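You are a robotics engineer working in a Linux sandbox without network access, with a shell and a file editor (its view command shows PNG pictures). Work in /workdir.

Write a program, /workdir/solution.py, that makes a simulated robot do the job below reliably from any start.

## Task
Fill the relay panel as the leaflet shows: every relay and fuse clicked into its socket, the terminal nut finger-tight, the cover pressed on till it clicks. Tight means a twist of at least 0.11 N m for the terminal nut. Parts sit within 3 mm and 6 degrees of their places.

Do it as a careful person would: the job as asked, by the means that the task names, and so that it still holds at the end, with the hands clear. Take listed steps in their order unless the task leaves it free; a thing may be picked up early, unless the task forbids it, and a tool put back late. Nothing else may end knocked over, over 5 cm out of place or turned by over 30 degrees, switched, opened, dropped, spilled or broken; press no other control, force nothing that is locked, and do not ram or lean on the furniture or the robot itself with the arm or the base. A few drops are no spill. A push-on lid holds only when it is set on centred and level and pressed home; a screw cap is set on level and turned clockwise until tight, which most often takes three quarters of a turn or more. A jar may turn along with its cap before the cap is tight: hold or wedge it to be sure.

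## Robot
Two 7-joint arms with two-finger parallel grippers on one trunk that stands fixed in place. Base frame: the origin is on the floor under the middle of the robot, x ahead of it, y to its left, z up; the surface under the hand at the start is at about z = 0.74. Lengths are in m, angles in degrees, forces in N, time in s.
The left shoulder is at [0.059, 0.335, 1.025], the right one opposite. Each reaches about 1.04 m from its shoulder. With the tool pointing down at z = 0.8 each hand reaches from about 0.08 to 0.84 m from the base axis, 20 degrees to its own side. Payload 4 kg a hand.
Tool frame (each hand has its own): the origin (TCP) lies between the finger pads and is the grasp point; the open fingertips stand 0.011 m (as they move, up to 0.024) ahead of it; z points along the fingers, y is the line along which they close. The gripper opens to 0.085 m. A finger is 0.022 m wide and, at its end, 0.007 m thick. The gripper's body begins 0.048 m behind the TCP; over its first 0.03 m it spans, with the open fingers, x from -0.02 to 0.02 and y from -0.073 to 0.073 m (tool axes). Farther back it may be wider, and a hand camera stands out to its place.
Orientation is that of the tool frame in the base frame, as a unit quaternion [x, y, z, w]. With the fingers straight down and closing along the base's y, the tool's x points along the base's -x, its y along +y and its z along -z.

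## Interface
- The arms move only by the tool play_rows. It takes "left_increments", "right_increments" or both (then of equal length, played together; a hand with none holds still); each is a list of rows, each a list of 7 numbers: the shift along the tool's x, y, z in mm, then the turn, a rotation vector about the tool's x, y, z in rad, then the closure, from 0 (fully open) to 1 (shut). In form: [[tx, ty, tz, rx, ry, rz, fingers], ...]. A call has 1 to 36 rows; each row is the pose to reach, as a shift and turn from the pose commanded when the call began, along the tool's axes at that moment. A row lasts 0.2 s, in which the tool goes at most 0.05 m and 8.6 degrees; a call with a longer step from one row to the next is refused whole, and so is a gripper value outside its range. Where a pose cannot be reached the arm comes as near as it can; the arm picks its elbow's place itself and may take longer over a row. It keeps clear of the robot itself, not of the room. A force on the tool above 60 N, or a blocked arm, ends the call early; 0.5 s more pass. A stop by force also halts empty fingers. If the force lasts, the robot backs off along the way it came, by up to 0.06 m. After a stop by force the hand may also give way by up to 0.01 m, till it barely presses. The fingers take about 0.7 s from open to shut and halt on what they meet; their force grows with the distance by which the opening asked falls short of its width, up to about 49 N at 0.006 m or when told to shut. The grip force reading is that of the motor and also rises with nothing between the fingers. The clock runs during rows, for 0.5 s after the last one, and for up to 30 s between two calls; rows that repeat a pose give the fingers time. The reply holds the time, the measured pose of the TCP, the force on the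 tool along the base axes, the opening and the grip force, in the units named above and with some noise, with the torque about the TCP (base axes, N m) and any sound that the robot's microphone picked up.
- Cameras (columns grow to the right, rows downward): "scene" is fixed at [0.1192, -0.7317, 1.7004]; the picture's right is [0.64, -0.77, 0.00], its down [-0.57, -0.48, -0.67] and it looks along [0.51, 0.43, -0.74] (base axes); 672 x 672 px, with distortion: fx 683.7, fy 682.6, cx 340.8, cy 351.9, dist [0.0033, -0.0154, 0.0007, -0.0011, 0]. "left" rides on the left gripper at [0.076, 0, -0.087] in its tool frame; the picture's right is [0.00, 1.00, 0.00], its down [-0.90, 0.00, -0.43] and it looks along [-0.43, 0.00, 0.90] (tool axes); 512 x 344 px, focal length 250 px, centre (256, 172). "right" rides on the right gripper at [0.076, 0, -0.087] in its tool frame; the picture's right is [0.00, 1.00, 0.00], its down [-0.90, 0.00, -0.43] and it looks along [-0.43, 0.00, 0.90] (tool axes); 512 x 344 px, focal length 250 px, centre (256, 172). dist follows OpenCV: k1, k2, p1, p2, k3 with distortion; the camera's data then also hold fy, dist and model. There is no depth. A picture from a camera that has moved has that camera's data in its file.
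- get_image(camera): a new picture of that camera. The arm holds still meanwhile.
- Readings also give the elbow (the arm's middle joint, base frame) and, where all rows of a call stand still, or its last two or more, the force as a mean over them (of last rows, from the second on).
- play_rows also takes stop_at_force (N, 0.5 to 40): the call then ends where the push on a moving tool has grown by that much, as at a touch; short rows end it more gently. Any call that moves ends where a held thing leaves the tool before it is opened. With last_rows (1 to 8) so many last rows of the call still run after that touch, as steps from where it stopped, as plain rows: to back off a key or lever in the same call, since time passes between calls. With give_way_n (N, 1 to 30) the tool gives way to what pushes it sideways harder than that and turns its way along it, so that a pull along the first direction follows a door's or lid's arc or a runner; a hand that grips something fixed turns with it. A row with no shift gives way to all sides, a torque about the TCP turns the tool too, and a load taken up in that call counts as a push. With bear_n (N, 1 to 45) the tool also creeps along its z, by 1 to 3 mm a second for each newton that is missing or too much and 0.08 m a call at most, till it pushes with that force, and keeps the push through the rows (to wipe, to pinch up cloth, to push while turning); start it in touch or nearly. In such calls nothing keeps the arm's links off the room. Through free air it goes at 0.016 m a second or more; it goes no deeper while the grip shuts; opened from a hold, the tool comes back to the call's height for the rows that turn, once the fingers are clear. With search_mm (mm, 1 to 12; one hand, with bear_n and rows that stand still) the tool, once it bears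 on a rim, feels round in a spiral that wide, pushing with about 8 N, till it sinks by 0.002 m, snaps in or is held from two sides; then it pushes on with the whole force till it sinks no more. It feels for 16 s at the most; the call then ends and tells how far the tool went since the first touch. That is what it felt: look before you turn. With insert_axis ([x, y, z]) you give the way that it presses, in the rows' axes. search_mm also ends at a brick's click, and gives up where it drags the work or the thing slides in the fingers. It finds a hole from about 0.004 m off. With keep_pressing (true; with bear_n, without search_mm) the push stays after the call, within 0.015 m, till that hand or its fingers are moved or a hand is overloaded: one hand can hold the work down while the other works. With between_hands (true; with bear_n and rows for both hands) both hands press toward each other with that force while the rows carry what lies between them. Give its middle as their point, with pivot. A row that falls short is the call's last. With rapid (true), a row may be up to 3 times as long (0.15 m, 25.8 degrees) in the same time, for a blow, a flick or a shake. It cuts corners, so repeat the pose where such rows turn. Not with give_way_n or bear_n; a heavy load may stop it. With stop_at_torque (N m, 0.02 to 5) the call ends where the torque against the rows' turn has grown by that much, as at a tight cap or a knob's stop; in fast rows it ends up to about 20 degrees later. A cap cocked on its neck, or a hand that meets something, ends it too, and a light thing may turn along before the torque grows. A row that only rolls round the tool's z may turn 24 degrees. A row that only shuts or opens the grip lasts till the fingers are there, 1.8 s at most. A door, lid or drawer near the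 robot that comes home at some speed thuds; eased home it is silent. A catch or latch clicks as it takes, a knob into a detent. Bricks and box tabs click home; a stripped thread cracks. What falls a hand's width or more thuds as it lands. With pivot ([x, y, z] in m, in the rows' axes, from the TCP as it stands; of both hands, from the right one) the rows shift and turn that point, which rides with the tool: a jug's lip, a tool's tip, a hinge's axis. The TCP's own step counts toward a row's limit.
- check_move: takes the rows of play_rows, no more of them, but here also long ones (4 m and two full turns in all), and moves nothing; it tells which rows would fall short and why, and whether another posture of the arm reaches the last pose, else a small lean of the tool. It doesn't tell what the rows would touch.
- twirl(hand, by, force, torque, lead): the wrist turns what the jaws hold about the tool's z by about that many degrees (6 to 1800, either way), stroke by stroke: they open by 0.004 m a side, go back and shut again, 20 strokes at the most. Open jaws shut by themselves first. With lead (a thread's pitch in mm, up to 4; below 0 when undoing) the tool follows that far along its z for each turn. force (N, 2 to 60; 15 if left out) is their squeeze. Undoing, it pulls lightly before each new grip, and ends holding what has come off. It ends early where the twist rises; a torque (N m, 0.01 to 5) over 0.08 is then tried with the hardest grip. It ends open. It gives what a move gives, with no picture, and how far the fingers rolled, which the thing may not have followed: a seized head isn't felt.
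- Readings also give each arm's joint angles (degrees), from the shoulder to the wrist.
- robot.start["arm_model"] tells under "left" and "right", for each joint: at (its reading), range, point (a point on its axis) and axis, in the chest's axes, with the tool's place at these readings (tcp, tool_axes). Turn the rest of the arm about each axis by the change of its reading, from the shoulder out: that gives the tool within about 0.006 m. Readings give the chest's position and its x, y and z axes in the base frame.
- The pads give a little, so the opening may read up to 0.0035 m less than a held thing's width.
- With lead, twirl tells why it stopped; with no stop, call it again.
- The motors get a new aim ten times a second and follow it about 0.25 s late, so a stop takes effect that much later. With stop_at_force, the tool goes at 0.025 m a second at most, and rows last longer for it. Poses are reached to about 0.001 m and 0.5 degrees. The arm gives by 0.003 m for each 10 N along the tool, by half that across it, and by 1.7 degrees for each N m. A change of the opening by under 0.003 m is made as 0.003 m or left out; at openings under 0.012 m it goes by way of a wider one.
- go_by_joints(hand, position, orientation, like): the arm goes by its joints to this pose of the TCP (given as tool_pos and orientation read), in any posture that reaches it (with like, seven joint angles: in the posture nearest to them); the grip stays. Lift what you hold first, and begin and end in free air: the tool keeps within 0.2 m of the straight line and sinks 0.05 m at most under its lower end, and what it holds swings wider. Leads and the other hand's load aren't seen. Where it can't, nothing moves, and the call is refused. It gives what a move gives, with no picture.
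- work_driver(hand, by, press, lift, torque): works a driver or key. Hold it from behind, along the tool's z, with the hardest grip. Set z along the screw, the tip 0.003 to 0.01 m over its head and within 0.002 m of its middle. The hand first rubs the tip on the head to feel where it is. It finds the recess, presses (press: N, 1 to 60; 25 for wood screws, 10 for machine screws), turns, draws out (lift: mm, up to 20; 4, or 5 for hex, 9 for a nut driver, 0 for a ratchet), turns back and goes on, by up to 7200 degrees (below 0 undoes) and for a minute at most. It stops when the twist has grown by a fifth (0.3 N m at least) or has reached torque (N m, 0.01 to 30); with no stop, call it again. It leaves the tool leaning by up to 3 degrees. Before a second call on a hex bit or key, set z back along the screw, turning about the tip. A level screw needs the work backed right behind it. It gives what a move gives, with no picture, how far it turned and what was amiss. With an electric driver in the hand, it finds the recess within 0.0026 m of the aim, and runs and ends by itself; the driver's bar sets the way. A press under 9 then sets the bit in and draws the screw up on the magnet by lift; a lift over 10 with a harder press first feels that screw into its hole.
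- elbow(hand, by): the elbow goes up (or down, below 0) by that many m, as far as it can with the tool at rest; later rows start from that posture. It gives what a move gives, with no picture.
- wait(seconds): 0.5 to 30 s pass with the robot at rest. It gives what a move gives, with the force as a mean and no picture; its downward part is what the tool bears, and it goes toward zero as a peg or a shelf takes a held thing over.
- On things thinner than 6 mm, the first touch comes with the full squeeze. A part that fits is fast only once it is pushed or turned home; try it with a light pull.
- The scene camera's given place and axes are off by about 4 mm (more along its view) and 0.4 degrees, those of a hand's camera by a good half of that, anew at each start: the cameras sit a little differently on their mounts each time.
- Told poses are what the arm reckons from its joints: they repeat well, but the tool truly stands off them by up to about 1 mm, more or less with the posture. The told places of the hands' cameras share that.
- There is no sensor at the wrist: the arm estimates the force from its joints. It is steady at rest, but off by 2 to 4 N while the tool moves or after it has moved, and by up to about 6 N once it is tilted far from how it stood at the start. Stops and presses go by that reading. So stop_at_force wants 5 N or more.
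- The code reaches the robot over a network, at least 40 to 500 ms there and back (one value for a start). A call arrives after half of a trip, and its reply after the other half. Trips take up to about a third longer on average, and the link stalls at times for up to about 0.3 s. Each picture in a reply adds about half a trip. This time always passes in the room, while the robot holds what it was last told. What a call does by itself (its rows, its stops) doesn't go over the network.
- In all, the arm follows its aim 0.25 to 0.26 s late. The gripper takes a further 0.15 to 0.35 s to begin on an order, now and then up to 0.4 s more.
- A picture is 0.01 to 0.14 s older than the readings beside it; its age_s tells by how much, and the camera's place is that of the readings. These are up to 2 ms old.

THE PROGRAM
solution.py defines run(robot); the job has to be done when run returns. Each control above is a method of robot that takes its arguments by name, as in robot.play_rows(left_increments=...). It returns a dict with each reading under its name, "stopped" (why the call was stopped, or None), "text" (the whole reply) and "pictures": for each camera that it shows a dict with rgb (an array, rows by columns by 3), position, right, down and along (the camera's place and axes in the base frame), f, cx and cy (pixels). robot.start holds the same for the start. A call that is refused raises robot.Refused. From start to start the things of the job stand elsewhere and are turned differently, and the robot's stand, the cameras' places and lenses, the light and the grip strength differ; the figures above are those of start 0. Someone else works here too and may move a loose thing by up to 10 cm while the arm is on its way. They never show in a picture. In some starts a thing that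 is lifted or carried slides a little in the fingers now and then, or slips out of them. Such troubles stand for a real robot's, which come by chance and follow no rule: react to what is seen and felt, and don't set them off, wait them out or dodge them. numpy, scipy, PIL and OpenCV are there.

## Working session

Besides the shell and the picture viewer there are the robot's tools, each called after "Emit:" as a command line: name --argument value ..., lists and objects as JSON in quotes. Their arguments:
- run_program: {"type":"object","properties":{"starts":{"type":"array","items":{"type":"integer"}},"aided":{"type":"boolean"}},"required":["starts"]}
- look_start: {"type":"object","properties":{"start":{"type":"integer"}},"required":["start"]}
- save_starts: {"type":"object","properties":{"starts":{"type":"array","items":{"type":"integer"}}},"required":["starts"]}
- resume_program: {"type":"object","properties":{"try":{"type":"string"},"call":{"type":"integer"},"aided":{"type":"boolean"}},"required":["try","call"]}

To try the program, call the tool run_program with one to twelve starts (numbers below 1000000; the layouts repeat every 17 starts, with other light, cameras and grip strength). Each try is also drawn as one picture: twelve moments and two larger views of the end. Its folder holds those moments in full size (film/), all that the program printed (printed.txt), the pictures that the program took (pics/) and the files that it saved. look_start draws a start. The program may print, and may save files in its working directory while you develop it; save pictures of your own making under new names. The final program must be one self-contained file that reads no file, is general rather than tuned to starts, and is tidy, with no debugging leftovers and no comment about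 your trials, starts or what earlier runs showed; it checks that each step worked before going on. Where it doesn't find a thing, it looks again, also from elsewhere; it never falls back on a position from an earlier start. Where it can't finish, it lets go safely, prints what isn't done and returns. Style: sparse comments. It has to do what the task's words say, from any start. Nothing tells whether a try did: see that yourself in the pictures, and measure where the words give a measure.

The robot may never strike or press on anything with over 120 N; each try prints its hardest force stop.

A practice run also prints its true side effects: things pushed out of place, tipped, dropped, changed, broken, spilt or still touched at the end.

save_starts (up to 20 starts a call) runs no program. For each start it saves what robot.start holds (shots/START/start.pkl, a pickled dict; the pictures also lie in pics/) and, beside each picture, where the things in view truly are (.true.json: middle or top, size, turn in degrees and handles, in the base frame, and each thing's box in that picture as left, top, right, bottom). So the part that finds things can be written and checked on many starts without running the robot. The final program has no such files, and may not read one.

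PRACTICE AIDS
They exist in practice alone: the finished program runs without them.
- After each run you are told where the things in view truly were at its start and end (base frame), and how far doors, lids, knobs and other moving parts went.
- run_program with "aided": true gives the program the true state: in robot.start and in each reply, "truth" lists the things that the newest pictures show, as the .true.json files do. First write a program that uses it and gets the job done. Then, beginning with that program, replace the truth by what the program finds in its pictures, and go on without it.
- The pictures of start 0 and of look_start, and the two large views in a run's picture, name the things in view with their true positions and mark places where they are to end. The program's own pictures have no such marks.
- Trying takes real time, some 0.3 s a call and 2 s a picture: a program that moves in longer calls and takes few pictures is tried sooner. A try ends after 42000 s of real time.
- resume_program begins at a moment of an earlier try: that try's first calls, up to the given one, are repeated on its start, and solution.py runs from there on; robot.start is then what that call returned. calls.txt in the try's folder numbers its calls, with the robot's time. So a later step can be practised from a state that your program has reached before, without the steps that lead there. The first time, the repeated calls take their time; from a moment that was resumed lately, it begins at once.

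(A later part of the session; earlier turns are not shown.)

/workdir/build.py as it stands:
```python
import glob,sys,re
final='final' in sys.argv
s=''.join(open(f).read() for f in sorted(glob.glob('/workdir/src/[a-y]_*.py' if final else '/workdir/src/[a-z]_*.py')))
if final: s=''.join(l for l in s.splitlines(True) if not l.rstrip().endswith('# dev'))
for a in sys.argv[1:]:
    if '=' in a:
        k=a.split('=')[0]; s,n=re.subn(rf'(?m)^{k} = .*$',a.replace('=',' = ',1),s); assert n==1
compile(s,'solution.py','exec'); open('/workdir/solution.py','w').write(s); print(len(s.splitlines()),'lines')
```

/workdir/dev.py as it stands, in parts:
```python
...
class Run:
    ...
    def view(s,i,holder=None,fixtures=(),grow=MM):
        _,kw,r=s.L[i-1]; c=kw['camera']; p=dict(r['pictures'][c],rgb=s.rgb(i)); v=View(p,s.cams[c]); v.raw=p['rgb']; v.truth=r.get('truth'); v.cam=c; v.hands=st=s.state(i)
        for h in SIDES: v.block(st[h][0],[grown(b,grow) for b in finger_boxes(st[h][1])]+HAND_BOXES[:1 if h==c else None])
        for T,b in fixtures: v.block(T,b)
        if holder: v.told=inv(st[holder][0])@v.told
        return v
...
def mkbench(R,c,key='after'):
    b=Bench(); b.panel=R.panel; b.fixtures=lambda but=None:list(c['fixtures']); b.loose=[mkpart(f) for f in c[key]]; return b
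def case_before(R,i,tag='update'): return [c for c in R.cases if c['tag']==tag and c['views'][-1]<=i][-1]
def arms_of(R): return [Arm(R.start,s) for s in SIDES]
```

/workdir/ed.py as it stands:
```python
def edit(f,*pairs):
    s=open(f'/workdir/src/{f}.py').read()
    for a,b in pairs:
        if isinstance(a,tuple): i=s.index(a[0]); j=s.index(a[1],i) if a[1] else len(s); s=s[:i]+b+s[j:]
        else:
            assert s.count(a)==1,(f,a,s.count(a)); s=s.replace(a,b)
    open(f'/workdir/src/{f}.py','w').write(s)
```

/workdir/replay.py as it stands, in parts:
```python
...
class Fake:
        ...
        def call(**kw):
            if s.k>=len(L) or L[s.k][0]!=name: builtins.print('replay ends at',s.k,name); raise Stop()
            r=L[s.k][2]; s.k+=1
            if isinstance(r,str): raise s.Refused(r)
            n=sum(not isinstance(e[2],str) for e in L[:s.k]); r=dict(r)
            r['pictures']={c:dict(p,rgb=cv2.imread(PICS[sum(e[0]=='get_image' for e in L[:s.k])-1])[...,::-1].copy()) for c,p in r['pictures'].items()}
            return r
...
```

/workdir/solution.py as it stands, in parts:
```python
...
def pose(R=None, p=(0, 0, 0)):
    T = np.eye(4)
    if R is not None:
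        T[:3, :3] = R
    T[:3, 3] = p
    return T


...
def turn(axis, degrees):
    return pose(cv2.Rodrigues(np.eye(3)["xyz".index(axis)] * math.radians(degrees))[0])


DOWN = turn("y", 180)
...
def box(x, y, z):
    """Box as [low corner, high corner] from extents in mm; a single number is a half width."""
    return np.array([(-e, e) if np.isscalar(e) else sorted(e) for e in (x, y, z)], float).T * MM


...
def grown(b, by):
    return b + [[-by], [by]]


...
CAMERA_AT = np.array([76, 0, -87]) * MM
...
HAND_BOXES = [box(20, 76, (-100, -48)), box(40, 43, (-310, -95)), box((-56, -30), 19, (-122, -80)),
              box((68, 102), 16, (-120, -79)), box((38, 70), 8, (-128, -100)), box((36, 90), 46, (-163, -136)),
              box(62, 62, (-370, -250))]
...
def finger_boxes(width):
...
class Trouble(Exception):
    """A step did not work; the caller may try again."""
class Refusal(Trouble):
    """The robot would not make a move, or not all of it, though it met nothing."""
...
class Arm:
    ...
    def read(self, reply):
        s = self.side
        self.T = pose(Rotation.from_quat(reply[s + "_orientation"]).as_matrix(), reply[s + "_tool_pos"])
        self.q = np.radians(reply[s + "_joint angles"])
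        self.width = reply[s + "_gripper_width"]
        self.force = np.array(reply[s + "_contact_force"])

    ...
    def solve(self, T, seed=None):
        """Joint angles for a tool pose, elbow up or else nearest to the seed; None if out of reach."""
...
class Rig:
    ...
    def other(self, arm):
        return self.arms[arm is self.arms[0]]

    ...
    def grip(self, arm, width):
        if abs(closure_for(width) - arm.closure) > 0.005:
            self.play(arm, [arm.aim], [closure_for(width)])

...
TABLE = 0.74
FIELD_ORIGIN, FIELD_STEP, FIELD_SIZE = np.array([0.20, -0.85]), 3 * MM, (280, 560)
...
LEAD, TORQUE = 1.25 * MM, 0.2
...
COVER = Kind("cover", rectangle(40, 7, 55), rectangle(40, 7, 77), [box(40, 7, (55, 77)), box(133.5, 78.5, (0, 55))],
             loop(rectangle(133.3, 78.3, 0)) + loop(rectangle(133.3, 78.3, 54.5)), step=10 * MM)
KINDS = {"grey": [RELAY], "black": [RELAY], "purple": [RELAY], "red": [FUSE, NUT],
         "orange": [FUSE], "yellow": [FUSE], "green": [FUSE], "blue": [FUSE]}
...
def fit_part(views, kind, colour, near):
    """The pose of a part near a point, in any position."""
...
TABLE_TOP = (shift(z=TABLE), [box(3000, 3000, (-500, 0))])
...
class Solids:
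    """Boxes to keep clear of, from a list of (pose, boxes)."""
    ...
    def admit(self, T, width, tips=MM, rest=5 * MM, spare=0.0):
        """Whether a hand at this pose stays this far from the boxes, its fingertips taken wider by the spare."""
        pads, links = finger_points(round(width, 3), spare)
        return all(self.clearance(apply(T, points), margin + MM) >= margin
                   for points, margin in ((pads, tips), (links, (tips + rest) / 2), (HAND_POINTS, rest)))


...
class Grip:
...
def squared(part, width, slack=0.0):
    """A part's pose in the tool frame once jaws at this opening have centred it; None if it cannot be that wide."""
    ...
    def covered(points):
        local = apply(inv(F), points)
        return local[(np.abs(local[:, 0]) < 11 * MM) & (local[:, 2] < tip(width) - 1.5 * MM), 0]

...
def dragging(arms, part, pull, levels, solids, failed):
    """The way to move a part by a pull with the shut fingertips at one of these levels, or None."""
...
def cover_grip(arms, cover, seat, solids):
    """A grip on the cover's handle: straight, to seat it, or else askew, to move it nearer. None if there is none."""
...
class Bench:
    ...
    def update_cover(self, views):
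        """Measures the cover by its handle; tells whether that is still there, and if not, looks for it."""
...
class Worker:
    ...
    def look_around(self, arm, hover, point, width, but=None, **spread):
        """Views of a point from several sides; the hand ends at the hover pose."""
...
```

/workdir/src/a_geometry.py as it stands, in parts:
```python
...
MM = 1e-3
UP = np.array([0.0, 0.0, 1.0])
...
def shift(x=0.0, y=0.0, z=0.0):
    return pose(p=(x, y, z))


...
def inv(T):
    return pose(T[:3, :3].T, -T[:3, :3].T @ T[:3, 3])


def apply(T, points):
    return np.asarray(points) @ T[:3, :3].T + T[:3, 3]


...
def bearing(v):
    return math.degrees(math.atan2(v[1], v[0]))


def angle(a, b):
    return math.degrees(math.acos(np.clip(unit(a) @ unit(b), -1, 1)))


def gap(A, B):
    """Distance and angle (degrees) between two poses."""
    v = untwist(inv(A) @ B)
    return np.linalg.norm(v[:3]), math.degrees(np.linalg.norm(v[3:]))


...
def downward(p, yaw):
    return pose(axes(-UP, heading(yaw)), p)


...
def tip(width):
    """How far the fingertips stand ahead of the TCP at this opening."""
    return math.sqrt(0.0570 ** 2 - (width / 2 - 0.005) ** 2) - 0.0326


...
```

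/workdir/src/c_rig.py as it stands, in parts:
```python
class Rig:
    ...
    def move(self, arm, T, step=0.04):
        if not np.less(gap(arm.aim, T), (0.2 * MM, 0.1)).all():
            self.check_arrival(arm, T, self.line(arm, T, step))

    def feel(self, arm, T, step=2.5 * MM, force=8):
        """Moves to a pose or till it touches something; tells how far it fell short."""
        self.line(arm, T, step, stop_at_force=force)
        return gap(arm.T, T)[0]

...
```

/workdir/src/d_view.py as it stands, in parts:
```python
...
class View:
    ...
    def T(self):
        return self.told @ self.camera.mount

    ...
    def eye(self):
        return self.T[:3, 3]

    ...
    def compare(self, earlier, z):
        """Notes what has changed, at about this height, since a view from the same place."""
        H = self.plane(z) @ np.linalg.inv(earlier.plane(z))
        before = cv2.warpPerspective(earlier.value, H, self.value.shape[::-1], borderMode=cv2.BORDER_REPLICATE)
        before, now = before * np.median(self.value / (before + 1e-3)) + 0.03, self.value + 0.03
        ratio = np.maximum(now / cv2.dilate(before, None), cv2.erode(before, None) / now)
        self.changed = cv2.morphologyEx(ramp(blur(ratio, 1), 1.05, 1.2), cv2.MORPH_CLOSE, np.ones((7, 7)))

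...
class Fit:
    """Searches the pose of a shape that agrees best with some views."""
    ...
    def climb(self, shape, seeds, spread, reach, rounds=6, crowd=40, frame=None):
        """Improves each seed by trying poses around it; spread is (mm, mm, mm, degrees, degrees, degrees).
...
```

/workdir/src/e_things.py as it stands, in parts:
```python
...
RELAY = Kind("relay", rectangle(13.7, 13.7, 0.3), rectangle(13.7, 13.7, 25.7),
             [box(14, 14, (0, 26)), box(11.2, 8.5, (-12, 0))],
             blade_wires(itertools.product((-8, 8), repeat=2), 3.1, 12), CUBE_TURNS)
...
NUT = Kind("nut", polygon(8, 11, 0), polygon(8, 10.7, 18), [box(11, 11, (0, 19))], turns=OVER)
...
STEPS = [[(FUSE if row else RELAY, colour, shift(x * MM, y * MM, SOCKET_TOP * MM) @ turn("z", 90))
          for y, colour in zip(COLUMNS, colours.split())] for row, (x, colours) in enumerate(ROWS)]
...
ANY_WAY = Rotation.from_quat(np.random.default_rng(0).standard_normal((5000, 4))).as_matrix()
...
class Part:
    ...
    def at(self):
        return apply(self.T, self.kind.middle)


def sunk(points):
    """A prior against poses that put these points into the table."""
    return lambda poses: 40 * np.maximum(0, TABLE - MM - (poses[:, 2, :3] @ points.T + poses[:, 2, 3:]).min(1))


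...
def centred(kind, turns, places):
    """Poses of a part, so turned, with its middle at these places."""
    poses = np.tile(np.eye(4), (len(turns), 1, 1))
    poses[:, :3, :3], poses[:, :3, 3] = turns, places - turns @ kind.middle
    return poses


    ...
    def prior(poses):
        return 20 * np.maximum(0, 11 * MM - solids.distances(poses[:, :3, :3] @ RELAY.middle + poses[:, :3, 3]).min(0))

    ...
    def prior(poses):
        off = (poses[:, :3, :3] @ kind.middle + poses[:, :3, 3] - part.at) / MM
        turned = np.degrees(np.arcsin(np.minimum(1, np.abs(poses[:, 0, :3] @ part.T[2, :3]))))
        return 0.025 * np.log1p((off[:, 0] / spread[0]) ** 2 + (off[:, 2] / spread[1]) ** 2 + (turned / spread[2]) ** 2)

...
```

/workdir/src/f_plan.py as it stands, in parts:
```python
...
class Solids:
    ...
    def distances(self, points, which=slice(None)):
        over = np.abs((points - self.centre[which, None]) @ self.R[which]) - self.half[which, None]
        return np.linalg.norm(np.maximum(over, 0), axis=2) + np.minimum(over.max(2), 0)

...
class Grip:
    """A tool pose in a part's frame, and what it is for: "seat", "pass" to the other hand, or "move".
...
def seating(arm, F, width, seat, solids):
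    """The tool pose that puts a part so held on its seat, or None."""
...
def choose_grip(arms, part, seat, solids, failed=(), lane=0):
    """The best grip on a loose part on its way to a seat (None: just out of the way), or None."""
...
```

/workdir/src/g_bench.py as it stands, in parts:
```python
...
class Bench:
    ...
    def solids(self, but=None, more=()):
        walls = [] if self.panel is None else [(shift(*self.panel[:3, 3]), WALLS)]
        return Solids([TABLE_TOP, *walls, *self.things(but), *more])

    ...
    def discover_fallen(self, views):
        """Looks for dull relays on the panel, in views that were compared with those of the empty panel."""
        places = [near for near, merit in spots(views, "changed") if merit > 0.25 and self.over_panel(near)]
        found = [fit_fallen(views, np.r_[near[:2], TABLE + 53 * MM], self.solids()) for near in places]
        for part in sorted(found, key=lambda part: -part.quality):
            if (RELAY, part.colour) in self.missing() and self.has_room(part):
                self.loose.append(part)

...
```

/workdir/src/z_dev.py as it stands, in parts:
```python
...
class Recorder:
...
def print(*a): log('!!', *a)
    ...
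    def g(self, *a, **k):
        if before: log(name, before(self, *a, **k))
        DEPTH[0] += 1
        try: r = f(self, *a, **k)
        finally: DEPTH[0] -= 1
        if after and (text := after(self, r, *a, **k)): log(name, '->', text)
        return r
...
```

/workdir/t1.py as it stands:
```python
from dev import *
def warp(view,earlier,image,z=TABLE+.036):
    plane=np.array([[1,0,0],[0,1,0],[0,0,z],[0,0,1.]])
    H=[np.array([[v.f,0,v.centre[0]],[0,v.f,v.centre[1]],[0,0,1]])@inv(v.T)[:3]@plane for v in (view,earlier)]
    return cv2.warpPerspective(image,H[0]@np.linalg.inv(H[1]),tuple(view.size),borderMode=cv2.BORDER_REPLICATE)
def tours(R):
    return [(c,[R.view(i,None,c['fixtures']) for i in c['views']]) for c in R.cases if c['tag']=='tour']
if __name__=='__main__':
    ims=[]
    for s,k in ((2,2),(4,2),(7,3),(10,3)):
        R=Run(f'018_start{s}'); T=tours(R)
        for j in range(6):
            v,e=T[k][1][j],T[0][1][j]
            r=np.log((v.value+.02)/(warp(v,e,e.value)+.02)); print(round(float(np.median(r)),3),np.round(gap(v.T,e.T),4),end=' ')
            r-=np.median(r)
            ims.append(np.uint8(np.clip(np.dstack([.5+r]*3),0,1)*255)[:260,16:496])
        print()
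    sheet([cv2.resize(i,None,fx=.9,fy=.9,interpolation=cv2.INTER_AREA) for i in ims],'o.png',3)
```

```bash
cd /workdir && cat > t.py <<'E'
from ed import edit
edit('e_things',
('''def refine(fit, kind, seeds):
    """The best pose of a part near these poses, which come best first."""
    seeds, _ = fit.climb(kind.bare, seeds, (1.5, 1.5, 1.5, 6, 6, 6), 0.7 * MM)
    fit.prior = sunk(kind.tips)
''','''def refine(fit, kind, seeds, prior):
    """The best pose of a part near these poses, which come best first; the prior speaks for its blades too."""
    seeds, _ = fit.climb(kind.bare, seeds, (1.5, 1.5, 1.5, 6, 6, 6), 0.7 * MM)
    fit.prior = prior
'''),
("2 * MM, 5, 30)[0][:4])","2 * MM, 5, 30)[0][:4], sunk(kind.tips))"),
(('''    def prior(poses):
        return 20 * np.maximum(0, 11 * MM''','''    seeds = centred(RELAY, ANY_WAY, near + fit'''),
'''    def crowded(point, radius):
        return lambda poses: 20 * np.maximum(0, radius - solids.distances(poses[:, :3, :3] @ point + poses[:, :3, 3]).min(0))

    fit = Fit(views, "changed", near, crowded(RELAY.middle, 11 * MM))
'''),
("1.5 * MM, 5, 30)[0][:8])","1.5 * MM, 5, 30)[0][:8], crowded(-8 * MM * UP, 3 * MM))"))
edit('f_plan',
(('''def pinches(part, lane):''','''def seating('''),
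'''def pinches(part, lane):
    """Upright grips in all directions, by whatever corners stand out: good enough to move a part out of a gap."""
    points = part.kind.tips if part.kind is NUT else part.kind.skin
    for yaw, depth in itertools.product(range(0, 360, 10), (-4, -8, -16) if part.kind is RELAY else (6, 4, 2.5)):
        for side in (-5, 0, 5) if yaw % 90 else range(-7, 8):
            A = inv(part.T) @ downward(part.at, lane + yaw) @ shift(side * MM, 0, depth * MM)
            x, y, z = apply(inv(A), points).T
            caught = (np.abs(x) < 12 * MM) & (z < 0)
            if caught.any() and z[caught].min() < -4 * MM:
                width, cost = np.ptp(y[caught]), 2.2 + 0.05 * (abs(side) - depth)
                yield Grip(A @ shift(0, y[caught].min() + width / 2, -tip(width)), width, "move", cost)


'''))
E
python t.py; cat > t.py <<'E'
from dev import *
R=Run('024_start5')
for i in range(910,915):
    n,kw,r=R.L[i-1]
    if n=='play_rows': print(i,np.round(r['left_tool_pos'],4),r['left_contact_force'],np.round(kw['left_increments'][-1],1),len(kw['left_increments']),(r['stopped'] or '')[:260])
R=Run('024_start13')
first=[i+1 for i,e in enumerate(R.L) if e[0]=='get_image' and i<90][-6:]
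print(first)
E
OMP_NUM_THREADS=1 python t.py; head -12 runs/024_start13/log.txt | cut -c1-120; grep -n 'fallen\|search_panel' *.py | grep -v '^solution' | head -5
```

```text
910 [ 0.58  -0.093  0.855] [1.0, 1.9, 0.8] [ 0.  0. 34.  0.  0.  0.  1.] 2 
911 [ 0.58  -0.093  0.824] [1.8, 3.1, 1.1] [-0.  0. 30.  0.  0.  0.  1.] 13 
912 [ 0.58  -0.093  0.817] [1.6, 3.0, 1.6] [ 0.  0. 12.  0.  0.  0.  1.] 13 stopped in row 13 (left hand): the force on the tool changed by as much as was asked; the commanded pose now lies on the row's line, as far along as the tool got
913 [ 0.581 -0.093  0.818] [1.2, 2.4, 0.9] [ 0. -0.  3.  0.  0.  0.  1.] 1 stopped in row 1 (left hand): the force on the tool passed its limit at 60 N (the readings are from after the stop); the commanded pose is now the measured one
914 [ 0.578 -0.094  0.889] [1.5, 1.6, -0.5] [  0.7   1.3 -70.8   0.    0.    0.    1. ] 4 
[70, 72, 74, 82, 84, 86]
   0    0.0 survey 
  59  142.6 survey -> missing []
  59  142.6 fit ==== grey relay
  59  142.6  plan -> grey relay at [0.459 0.038 0.756] q0.30 tilt91 err [-3.2  1.1  1.8] t90 right pass c1.7 w28 o44 lea
  59  142.6  plan -> grey relay at [0.675 0.284 0.761] q0.20 tilt91 err [ 7.9 10.2 -0.6] t90 left pass c1.8 w28 o44 lean
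  59  142.6  pick grey relay
  66  166.3   plan -> grey relay at [0.462 0.036 0.754] q0.20 tilt94 err [-0.4 -0.5  0.1] t90 left pass c1.6 w28 o44 lea
  74  185.9   plan -> grey relay at [0.462 0.037 0.754] q0.33 tilt92 err [-0.2 -0.1 -0.3] t90 left pass c1.4 w28 o44 lea
  78  195.4   close_on -> 28.1 F[-1.3  0.9  2.2]
  80  198.7  hand_over left
  86  217.9   measure_load -> grey relay at [0.46  0.    0.829] q0.45 tilt43 err [ 0.3 -0.9 -1.2] t43 in hand [-4.6  0. 
  90  226.3   close_on -> 28.1 F[-0.4 -0.1  0.9]
e1.py:3:('''def fit_fallen(views, near):
e1.py:6:''','''def fit_fallen(views, near, solids):
e1.py:15:        found = [fit_fallen(views, np.r_[near[:2], TABLE + 53 * MM], self.solids()) for near in places]
e1.py:23:    traced(Worker, 'search_panel', None, lambda s, r: any(s.bench.blends_in(p) for p in s.bench.loose) and [versus(p) for p in s.bench.loose if s.bench.blends_in(p)])
t2.py:20:    b.discover_fallen(V); out=[]; hit=set()
```

```bash
cd /workdir && cat > t.py <<'E'
from ed import edit
edit('i_steps',("            rig.move(arm, shift(z=-3 * MM) @ arm.aim)\n","            rig.feel(arm, shift(z=-3 * MM) @ arm.aim, MM, 15)\n"))
E
python t.py; cat t2.py; cat > t.py <<'E'
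from dev import *
R=Run('024_start13')
first=[i+1 for i,e in enumerate(R.L) if e[0]=='get_image' and i<59][-6:]
for end in (526,566,750):
    idx=[i+1 for i,e in enumerate(R.L) if e[0]=='get_image' and i<end][-6:]
    c=case_before(R,end); b=mkbench(R,c); b.loose=[p for p in b.loose if p.colour!='grey']
    V=[]
    for i,j in zip(idx,first):
        v=R.view(i,fixtures=c['fixtures']); v.compare(R.view(j),36*MM); V.append(v)
    n=len(b.loose); b.seated=[Part(RELAY,k,np.eye(4)) for k in('black','black','purple','grey')]; b.discover_fallen(V)
    for p in b.loose[n:]:
        arms=arms_of(R); t=time.time(); g=choose_grip(arms,p,b.panel@STEPS[0][4][2],b.solids(p),[],0)
        print(p.name,p.at.round(3),round(p.quality,2),round(angle(p.T[:3,2],UP)),g and (g.arm.side,g.purpose,round(g.cost,1),round(g.width*1e3),round(g.opening*1e3),round(angle((p.T@g.F)[:3,2],-UP)),round(bearing((p.T@g.F)[:3,1])),round((p.T@g.F)[2,3]-tip(g.width),4)),round(time.time()-t,1))
E
OMP_NUM_THREADS=1 python t.py
```

```text
from t1 import *
def cases():
  for s in (0,1,2,3,4,6,7,9,10,12,15,16):
    R=Run(f'018_start{s}'); T=tours(R)
    for k in range(1,len(T)):
        c,V=T[k]
        if len(V)!=len(T[0][1]): continue
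        ts={}; seated=[apply(F,(0,0,.007)) for F,b in c['fixtures'] if b[0].tolist()==RELAY.boxes[0].tolist()]
        for v in V:
            for t in v.truth:
                p=apply(inv(R.panel),t['centre'])
                if 'panel relay' in t['name'] and p[2]>.03 and all(np.linalg.norm(a-t['centre'])>.006 for a in seated): ts[t['name'],*np.round(p*100)]=t
        yield s,c,R,V,T[0][1],list(ts.values())
if __name__=='__main__':
  import builtins
  med=np.median; SH=[]
  for s,c,R,V,E,ts in cases():
    for v,e in zip(V,E): v.compare(e,.036)
    b=Bench(); b.panel=R.panel; b.fixtures=lambda but=None:list(c['fixtures'])
    b.discover_fallen(V); out=[]; hit=set()
    for p in b.loose:
        t=min(ts,key=lambda t:np.linalg.norm(tcentre(p)-t['centre']),default=None); err=np.linalg.norm(tcentre(p)-t['centre'])*1e3 if t else 99
        sh=np.median(np.concatenate([cv2.remap(v.value,*(x:=v.place(np.float32(apply(inv(v.T)@p.T,RELAY.filling).T[None])))[:2],cv2.INTER_NEAREST)[x[2]] for v in V]))
        if err<25: hit.add(id(t))
        out.append(f"[{p.colour} {sh:.2f} "+(f"{t['name'][0]} e{err:.0f} t{angle(p.T[:3,2],UP)-t['tilt']:.0f}]" if err<25 else f'FALSE {np.round(apply(inv(R.panel),p.at)*1e3)}]'))
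    if out or ts: print(s,c['what'],*out,*['MISS' for t in ts if id(t) not in hit])
grey relay [ 0.687 -0.119  0.783] 0.41 180 ('right', 'move', np.float64(7.6), 40, 56, 0, 90, np.float64(0.7871)) 0.6
grey relay [ 0.687 -0.119  0.783] 0.41 180 ('right', 'move', np.float64(7.6), 40, 56, 0, 90, np.float64(0.7871)) 0.6
grey relay [ 0.684 -0.118  0.783] 0.42 179 ('right', 'move', np.float64(7.6), 40, 56, 0, 90, np.float64(0.7872)) 0.6
```

```bash
cd /workdir && OMP_NUM_THREADS=1 timeout 550 python t2.py 2>&1 | cut -c1-140 | tail -40
```

```text
0 black [black 0.28 b e2 t1]
0 black [black 0.28 b e2 t1]
0 grey [grey 0.93 g e1 t-1] [black 0.28 b e2 t1]
1 black [black 0.40 b e1 t-2]
1 black [black 0.40 FALSE [12. 25. 48.]] [black 0.18 FALSE [13. -2. 51.]]
1 grey [black 0.37 FALSE [12. 25. 47.]] [black 0.16 FALSE [13. -1. 51.]]
2 black [black 0.28 b e1 t-1]
2 black [black 0.30 b e1 t-2] [black 0.31 b e2 t-2]
2 grey [grey 1.01 g e1 t2] [black 0.30 b e1 t-1] [black 0.29 b e1 t-0]
4 black [black 0.29 b e1 t1]
4 black [black 0.28 b e1 t-1] [black 0.32 b e1 t1]
4 grey [grey 0.82 g e1 t-1] [black 0.30 b e1 t-2] [black 0.29 b e1 t1]
6 black [black 0.38 b e2 t0]
6 black [black 0.37 b e2 t0] [black 0.32 b e3 t-0]
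6 grey [grey 1.06 g e1 t-1] [black 0.31 b e2 t1] [black 0.32 FALSE [ 47. -11.  54.]]
7 black [black 0.30 b e3 t-7]
7 black [black 0.36 b e1 t2] [black 0.33 b e1 t-1]
7 grey [grey 0.91 g e1 t-2] [black 0.34 b e1 t0] MISS
9 black [black 0.30 b e1 t0]
9 black [black 0.31 b e2 t1] [black 0.33 b e1 t-2]
9 grey [grey 0.92 g e2 t1] [black 0.29 b e2 t1] MISS
10 black [black 0.31 b e2 t-1]
10 black [black 0.30 b e2 t-1] [black 0.31 b e5 t-69]
10 grey [black 0.33 b e2 t-0] [black 0.33 b e5 t-69]
12 black [black 0.36 b e1 t1]
12 black [black 0.36 b e1 t2]
12 grey [grey 1.12 g e1 t-0] [black 0.35 b e1 t1]
15 black [black 0.30 b e2 t2]
15 black [black 0.33 b e2 t0] [black 0.30 b e2 t3]
15 grey [black 0.35 b e2 t-0] [black 0.30 b e2 t3]
16 black [black 0.31 b e1 t-1]
16 black [black 0.33 b e1 t-1]
16 grey [grey 0.84 g e2 t-2] [black 0.33 b e1 t-2]
```

```bash
cd /workdir && python build.py final && python -m pyflakes solution.py 2>&1 | head; python - <<'E'
import ast,re,collections
s=open('solution.py').read(); t=ast.parse(s)
words=collections.Counter(re.findall(r'[A-Za-z_]\w*',s))
defs=set()
for n in ast.walk(t):
    if isinstance(n,(ast.FunctionDef,ast.ClassDef)): defs.add(n.name)
    if isinstance(n,ast.Name) and isinstance(n.ctx,ast.Store): defs.add(n.id)
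    if isinstance(n,ast.Attribute) and isinstance(n.ctx,ast.Store): defs.add(n.attr)
    if isinstance(n,ast.arg): defs.add(n.arg)
    if isinstance(n,ast.alias): defs.add((n.asname or n.name))
print('once:',[d for d in defs if words[d]==1])
# attributes stored but never loaded
st={n.attr for n in ast.walk(t) if isinstance(n,ast.Attribute) and isinstance(n.ctx,ast.Store)}
ld={n.attr for n in ast.walk(t) if isinstance(n,ast.Attribute) and isinstance(n.ctx,ast.Load)}
print('never read:',st-ld)
for f in ast.walk(t):
    if isinstance(f,ast.FunctionDef):
        S={n.id for n in ast.walk(f) if isinstance(n,ast.Name) and isinstance(n.ctx,ast.Store)}|{a.arg for a in f.args.args}
        L={n.id for n in ast.walk(f) if isinstance(n,ast.Name) and isinstance(n.ctx,ast.Load)}
        if S-L-{'_','self'}: print(f.name,S-L-{'_','self'})
L=s.splitlines(); print('long',sum(len(l)>120 for l in L),max(map(len,L)))
for i,l in enumerate(L,1):
    if len(l)>120: print(i,len(l),l.strip()[:60])
print([l.strip() for l in L if re.search(r'\bnote\(|open\(|pickle|truth|TODO|print\(',l)])
E
```

```text
2175 lines
python3.13: No module named pyflakes
once: []
never read: {'force'}
descend {'i'}
long 27 132
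157 123 box(15, (s * w, s * (w + 16)), (t - 50, t - 37)), box(19.5, 
312 123 raise (Trouble if stopped else Refusal)(f"the {arm.side} han
328 125 """Presses down firmly. The arm yields on a slant, so the ai
340 126 reply = self.call("twirl", hand=arm.side, by=degrees, force=
381 125 return picture, [(each.T, [grown(b, MM) for b in finger_boxe
483 123 grid = np.array([[0, FIELD_STEP, FIELD_ORIGIN[0]], [FIELD_ST
540 122 reach = math.ceil(max(np.linalg.norm(np.abs(b[:, :2]).max(0)
626 121 seen = cv2.remap(view.edges, u[:, None] + nx[:, None] * step
737 122 ROWS = [(46, "grey black purple black grey"), (-8, "red yell
800 123 """A sort of part, gripped by its first box. That looks the 
946 125 return lambda poses: 20 * np.maximum(0, radius - solids.dist
951 131 T = refine(fit, RELAY, fit.climb(RELAY.bare, seeds, (3, 3, 3
1009 127 return [(np.r_[FIELD_ORIGIN + FIELD_STEP * peak, TABLE + hei
1116 125 chosen.append(max(options, key=lambda T: min(angle(*(apply(A
1127 122 ROOM = [(8 * MM, 2.5 * MM, 0.0), (5 * MM, 1.5 * MM, 0.5), (3
1162 123 return pose(R @ J[:3, :3], J[:3, 3] * (1, 0, 1)) @ inv(shift
1171 121 if abs(F[2, 1]) > 0.7 and np.ptp(np.r_[covered(kind.prongs),
1216 131 grips.append(Grip(turned, width, "pass" if passing else "mov
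1368 123 for lean, level, aside, arm, yaw in itertools.product(range(
1412 128 for skew, pitch in sorted(itertools.product(range(-30, 31, 6
1419 122 if q is None or abs(q[6]) > 2.85 or arm.solve(T @ shift(z=-0
1536 121 part = max((fit_part(seeing, kind, colour, near) for kind in
1780 132 return choose_grip(arms, replace(part, T=shift(*pull) @ part
1790 129 tried = [level for at, pull, level in self.dragged if np.lin
2007 124 """Presses once more on the seated parts that the fingers ma
2084 126 if not looked and not bench.update_cover(self.look_around(ar
2171 121 print(f"Not done: {', '.join(undone)}." if undone else "All 
['print(f"Setback: {trouble}.")', 'print(f"Setback: {trouble}.")', 'print(f"Not done: {\', \'.join(undone)}." if undone else "All parts are in, the nut is tight and the cover is on.")']
```

```bash
cd /workdir && cat > t.py <<'E'
from ed import edit
edit('a_geometry',
("""        out += [box(11, (s * w, s * (w + 7)), (t - 38, t)), box(7.5, (s * w, s * (w + 13.5)), (t - 40, t - 6)),
                box(15, (s * w, s * (w + 16)), (t - 50, t - 37)), box(19.5, (s * 0.7 * w, s * (w + 33)), (t - 72, t - 43))]
""","""        out += [box(11, (s * w, s * (w + 7)), (t - 38, t)),
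                box(7.5, (s * w, s * (w + 13.5)), (t - 40, t - 6)),
                box(15, (s * w, s * (w + 16)), (t - 50, t - 37)),
                box(19.5, (s * 0.7 * w, s * (w + 33)), (t - 72, t - 43))]
"""))
edit('b_arm',('''_contact_force"])\n''','''_contact_force"])  # dev\n'''),("for i in range(30):","for _ in range(30):"))
edit('c_rig',
("""        if stopped or gap(arm.T, T)[0] > 6 * MM:
            raise (Trouble if stopped else Refusal)(f"the {arm.side} hand did not get there ({stopped or 'out of reach'})")
""","""        if stopped:
            raise Trouble(f"the {arm.side} hand did not get there ({stopped})")
        if gap(arm.T, T)[0] > 6 * MM:
            raise Refusal(f"the {arm.side} hand did not get there (out of reach)")
"""),
('''"""Presses down firmly. The arm yields on a slant, so the aim leans toward the shoulder to keep the force upright."""''',
 '''"""Presses down firmly. The arm yields on a slant, so the aim leans toward the shoulder."""'''),
("""        reply = self.call("twirl", hand=arm.side, by=degrees, force=15, torque=TORQUE, lead=math.copysign(LEAD / MM, degrees))
""","""        lead = math.copysign(LEAD / MM, degrees)
        reply = self.call("twirl", hand=arm.side, by=degrees, force=15, torque=TORQUE, lead=lead)
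"""),
("""        return picture, [(each.T, [grown(b, MM) for b in finger_boxes(each.width)] + HAND_BOXES[:1 if each is arm else None])
                         for each in self.arms]""","""        bodies = {arm: HAND_BOXES[:1], self.other(arm): HAND_BOXES}
        return picture, [(each.T, [grown(b, MM) for b in finger_boxes(each.width)] + bodies[each])
                         for each in self.arms]"""))
edit('d_view',
("""        grid = np.array([[0, FIELD_STEP, FIELD_ORIGIN[0]], [FIELD_STEP, 0, FIELD_ORIGIN[1]], [0, 0, TABLE + z], [0, 0, 1]])
""","""        x, y = FIELD_ORIGIN
        grid = np.array([[0, FIELD_STEP, x], [FIELD_STEP, 0, y], [0, 0, TABLE + z], [0, 0, 1]])
"""),
("""    reach = math.ceil(max(np.linalg.norm(np.abs(b[:, :2]).max(0)) for *_, zones in probes for b, _ in zones) / FIELD_STEP)
""","""    radius = max(np.linalg.norm(np.abs(b[:, :2]).max(0)) for *_, zones in probes for b, _ in zones)
    reach = math.ceil(radius / FIELD_STEP)
"""),
("""        seen = cv2.remap(view.edges, u[:, None] + nx[:, None] * steps, v[:, None] + ny[:, None] * steps, cv2.INTER_CUBIC)
""","""        across = u[:, None] + nx[:, None] * steps, v[:, None] + ny[:, None] * steps
        seen = cv2.remap(view.edges, *across, cv2.INTER_CUBIC)
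"""))
edit('e_things',
("""ROWS = [(46, "grey black purple black grey"), (-8, "red yellow orange green blue"), (-47, "green blue yellow red orange")]
""","""ROWS = [(46, "grey black purple black grey"),
        (-8, "red yellow orange green blue"),
        (-47, "green blue yellow red orange")]
"""),
('''"""A sort of part, gripped by its first box. That looks the same after each of the turns; the wires tell them apart."""''',
 '''"""A sort of part, gripped by its first box. That looks alike after each of the turns; the wires do not."""'''),
("""        return lambda poses: 20 * np.maximum(0, radius - solids.distances(poses[:, :3, :3] @ point + poses[:, :3, 3]).min(0))
""","""        return lambda poses: 20 * np.maximum(0, radius - solids.distances(poses[:, :3] @ np.r_[point, 1]).min(0))
"""),
("""    T = refine(fit, RELAY, fit.climb(RELAY.bare, seeds, (3, 3, 3, 9, 9, 9), 1.5 * MM, 5, 30)[0][:8], crowded(-8 * MM * UP, 3 * MM))
""","""    seeds, _ = fit.climb(RELAY.bare, seeds, (3, 3, 3, 9, 9, 9), 1.5 * MM, 5, 30)
    T = refine(fit, RELAY, seeds[:8], crowded(-8 * MM * UP, 3 * MM))
"""),
("""    T = refine(fit, kind, fit.climb(kind.bare, seeds, (4, 4, 4, 11, 11, 11), 2 * MM, 5, 30)[0][:4], sunk(kind.tips))
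""","""    seeds, _ = fit.climb(kind.bare, seeds, (4, 4, 4, 11, 11, 11), 2 * MM, 5, 30)
    T = refine(fit, kind, seeds[:4], sunk(kind.tips))
"""),
("""    best = levels.max(0)
""","""    best, height = levels.max(0), TABLE + heights[levels.argmax(0)]
"""),
("""    return [(np.r_[FIELD_ORIGIN + FIELD_STEP * peak, TABLE + heights[levels[:, peak[0], peak[1]].argmax()]], best[tuple(peak)])
""","""    return [(np.r_[FIELD_ORIGIN + FIELD_STEP * peak, height[tuple(peak)]], best[tuple(peak)])
"""))
edit('f_plan',
("""    for _ in range(min(count, len(options))):
        chosen.append(max(options, key=lambda T: min(angle(*(apply(A, CAMERA_AT) - point for A in (T, C))) for C in chosen)))
""","""
    def novelty(T):
        return min(angle(apply(T, CAMERA_AT) - point, apply(C, CAMERA_AT) - point) for C in chosen)

    for _ in range(min(count, len(options))):
        chosen.append(max(options, key=novelty))
"""),
("(3 * MM, 0.5 * MM, 1.3), (5 * MM, 0.0, 1.7)","(3 * MM, 0.5 * MM, 1.3),\n        (5 * MM, 0.0, 1.7)"),
("""    return pose(R @ J[:3, :3], J[:3, 3] * (1, 0, 1)) @ inv(shift(*NUT.middle) if part.kind is NUT and A[2, 2] > 0.5 else A)
""","""    if part.kind is NUT and A[2, 2] > 0.5:
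        A = shift(*NUT.middle)
    return pose(R @ J[:3, :3], J[:3, 3] * (1, 0, 1)) @ inv(A)
"""),
("np.ptp(np.r_[covered(kind.prongs), kind.middle @ F[:3, 0] - F[:3, 3] @ F[:3, 0]])","np.ptp(np.r_[covered(kind.prongs), apply(inv(F), kind.middle)[0]])"),
("""                    turned = F @ turn("z", flip)
                    grips.append(Grip(turned, width, "pass" if passing else "move", cost + 0.8 * (passing and turned[2, 0] > 0.3)))
""","""                    turned = F @ turn("z", flip)
                    awkward = passing and turned[2, 0] > 0.3
                    grips.append(Grip(turned, width, "pass" if passing else "move", cost + 0.8 * awkward))
"""),
("""    for lean, level, aside, arm, yaw in itertools.product(range(0, 51, 10), levels, (0, 30, -30), arms, (90, -90, 0, 180)):
""","""    options = itertools.product(range(0, 51, 10), levels, (0, 30, -30), arms, (90, -90, 0, 180))
    for lean, level, aside, arm, yaw in options:
"""),
("""    width = 2 * COVER.body[1, 1]
    for skew, pitch in sorted(itertools.product(range(-30, 31, 6), range(-30, 31, 6)), key=lambda a: 6 * abs(a[0]) + abs(a[1])):
""","""    width, leans = 2 * COVER.body[1, 1], itertools.product(range(-30, 31, 6), repeat=2)
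    for skew, pitch in sorted(leans, key=lambda lean: 6 * abs(lean[0]) + abs(lean[1])):
"""),
("""            if q is None or abs(q[6]) > 2.85 or arm.solve(T @ shift(z=-0.1), q) is None or not solids.admit(T, 0.04, 0.0):
""","""            if (q is None or abs(q[6]) > 2.85 or arm.solve(T @ shift(z=-0.1), q) is None
                    or not solids.admit(T, 0.04, 0.0)):
"""))
edit('g_bench',
("""                    part = max((fit_part(seeing, kind, colour, near) for kind in KINDS[colour]), key=lambda p: p.quality)
""","""                    fits = [fit_part(seeing, kind, colour, near) for kind in KINDS[colour]]
                    part = max(fits, key=lambda fit: fit.quality)
"""))
edit('i_steps',
("""            return choose_grip(arms, replace(part, T=shift(*pull) @ part.T), seat, solids, self.failed, bearing(bench.panel[:3, 0]))
""","""            pulled = replace(part, T=shift(*pull) @ part.T)
            return choose_grip(arms, pulled, seat, solids, self.failed, bearing(bench.panel[:3, 0]))
"""),
("""            tried = [level for at, pull, level in self.dragged if np.linalg.norm(part.at - at) < 0.012 and angle(way, pull) < 20]
""","""            tried = [level for at, pull, level in self.dragged
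                     if np.linalg.norm(part.at - at) < 0.012 and angle(way, pull) < 20]
"""),
('''"""Presses once more on the seated parts that the fingers may have brushed; one that is not home counts as loose."""''',
 '''"""Presses again on seated parts that the fingers may have brushed; one that is not home counts as loose."""'''),
("""            if not looked and not bench.update_cover(self.look_around(arm, T @ shift(z=-0.1), cover.at, grip.opening, cover)):
                raise Trouble("the cover is not where it was seen")
""","""            if not looked:
                views = self.look_around(arm, T @ shift(z=-0.1), cover.at, grip.opening, cover)
                if not bench.update_cover(views):
                    raise Trouble("the cover is not where it was seen")
"""),
("""        print(f"Not done: {', '.join(undone)}." if undone else "All parts are in, the nut is tight and the cover is on.")
""","""        if undone:
            print(f"Not done: {', '.join(undone)}.")
        else:
            print("All parts are in, the nut is tight and the cover is on.")
"""))
E
python t.py && python build.py final && awk 'length>120{print NR": "length}' solution.py; cat replay.py | head -40
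```

```text
2205 lines
"""python replay.py RUN [new]: plays a recorded try to its own program (or the present sources)"""
import sys, pickle, glob, cv2, numpy as np
d=sys.argv[1].rstrip('/'); start,L=pickle.load(open(d+'/record.pkl','rb'))
src=open(d+'/solution.py').read().split('# ======== development tracing')[0]
if 'new' in sys.argv: src=''.join(open(f).read() for f in sorted(glob.glob('src/[a-y]_*.py')))
exec(src+open('src/z_dev.py').read())
PICS=sorted(glob.glob(d+'/pics/*.png'),key=lambda f:int(f.split('/')[-1].split('_')[0]))[3:]
class Fake:
    class Refused(Exception): pass
    def __init__(s): s.start,s.k=start,0
    def __getattr__(s,name):
        def call(**kw):
            if s.k>=len(L) or L[s.k][0]!=name: builtins.print('replay ends at',s.k,name); raise Stop()
            r=L[s.k][2]; s.k+=1
            if isinstance(r,str): raise s.Refused(r)
            n=sum(not isinstance(e[2],str) for e in L[:s.k]); r=dict(r)
            r['pictures']={c:dict(p,rgb=cv2.imread(PICS[sum(e[0]=='get_image' for e in L[:s.k])-1])[...,::-1].copy()) for c,p in r['pictures'].items()}
            return r
        return call
if __name__=='__main__': run(Fake(),d+('/new_log.txt' if 'new' in sys.argv else '/./log.txt'))
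```

```bash
cd /workdir && OMP_NUM_THREADS=1 timeout 500 python replay.py runs/024_start2 new 2>&1 | tail -5; diff <(head -30 runs/024_start2/log.txt | cut -c1-130) <(head -30 runs/024_start2/new_log.txt | cut -c1-130) | head -8; cat > t.py <<'E'
from dev import *
R=Run('024_start13')
first=[i+1 for i,e in enumerate(R.L) if e[0]=='get_image' and i<59][-6:]
end=526
idx=[i+1 for i,e in enumerate(R.L) if e[0]=='get_image' and i<end][-6:]
c=case_before(R,end); b=mkbench(R,c); b.loose=[p for p in b.loose if p.colour!='grey']
V=[]
for i,j in zip(idx,first):
    v=R.view(i,fixtures=c['fixtures']); v.compare(R.view(j),36*MM); V.append(v)
n=len(b.loose); b.seated=[Part(RELAY,k,np.eye(4)) for k in('black','black','purple','grey')]; b.discover_fallen(V)
p=b.loose[n]; arms=arms_of(R); print(p.at,angle(p.T[:3,2],UP))
print(dragging(arms,p,np.array([0,.02,0]),['top','high'],b.solids(p),[]).purpose)
cov=Part(COVER,'black',shift(.58,-.42,.74)); print(cover_grip(arms,cov,b.panel@STEPS[-1][0][2],Solids([TABLE_TOP])).purpose)
print(squared(Part(NUT,'red',DOWN@shift(.001,.002,-.02)),.022).round(3))
E
OMP_NUM_THREADS=1 python t.py; cp solution.py final_v1.py; grep -c 'dev' solution.py; grep -n 'dev' solution.py | head
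```

```text
replay ends at 91 go_by_joints
seated 0 clock 203 real 20 cpu 20
14,30d13
<   89  190.5   TEST SPILL grey relay
<   93  206.3  !! Setback: the grey relay slipped out of the left hand.
<   93  206.3  search_near [ 0.664 -0.009  0.841]
<  101  220.6  search_near -> missing []
<  101  220.6  plan -> grey relay at [0.371 0.3   0.757] q0.04 tilt73 err [-3.8  3.4  3.1] t90 left pass c0.9 w28 o44 lean14
<  101  220.6  plan -> grey relay at [0.76  0.017 0.759] q0.26 tilt89 err [4.4 0.3 4.8] t90 right pass c1.6 w28 o44 lean25
<  101  220.6  pick grey relay
[ 0.687 -0.119  0.783] 179.91828892381636
top
seat
[[-1.     0.     0.    -0.001]
 [ 0.     1.     0.     0.   ]
 [-0.     0.    -1.     0.02 ]
 [ 0.     0.     0.     1.   ]]
3
1654:    def develop(self, arm, shot):
1662:        view = self.develop(arm, self.rig.shoot(arm))
1688:            views += [self.develop(arm, shot) for shot in shots]
```

```bash
cd /workdir && python build.py final && cmp solution.py final_v1.py && echo same && ls runs | tail -3
```

```text
2205 lines
same
024_start2
024_start5
024_start9
```

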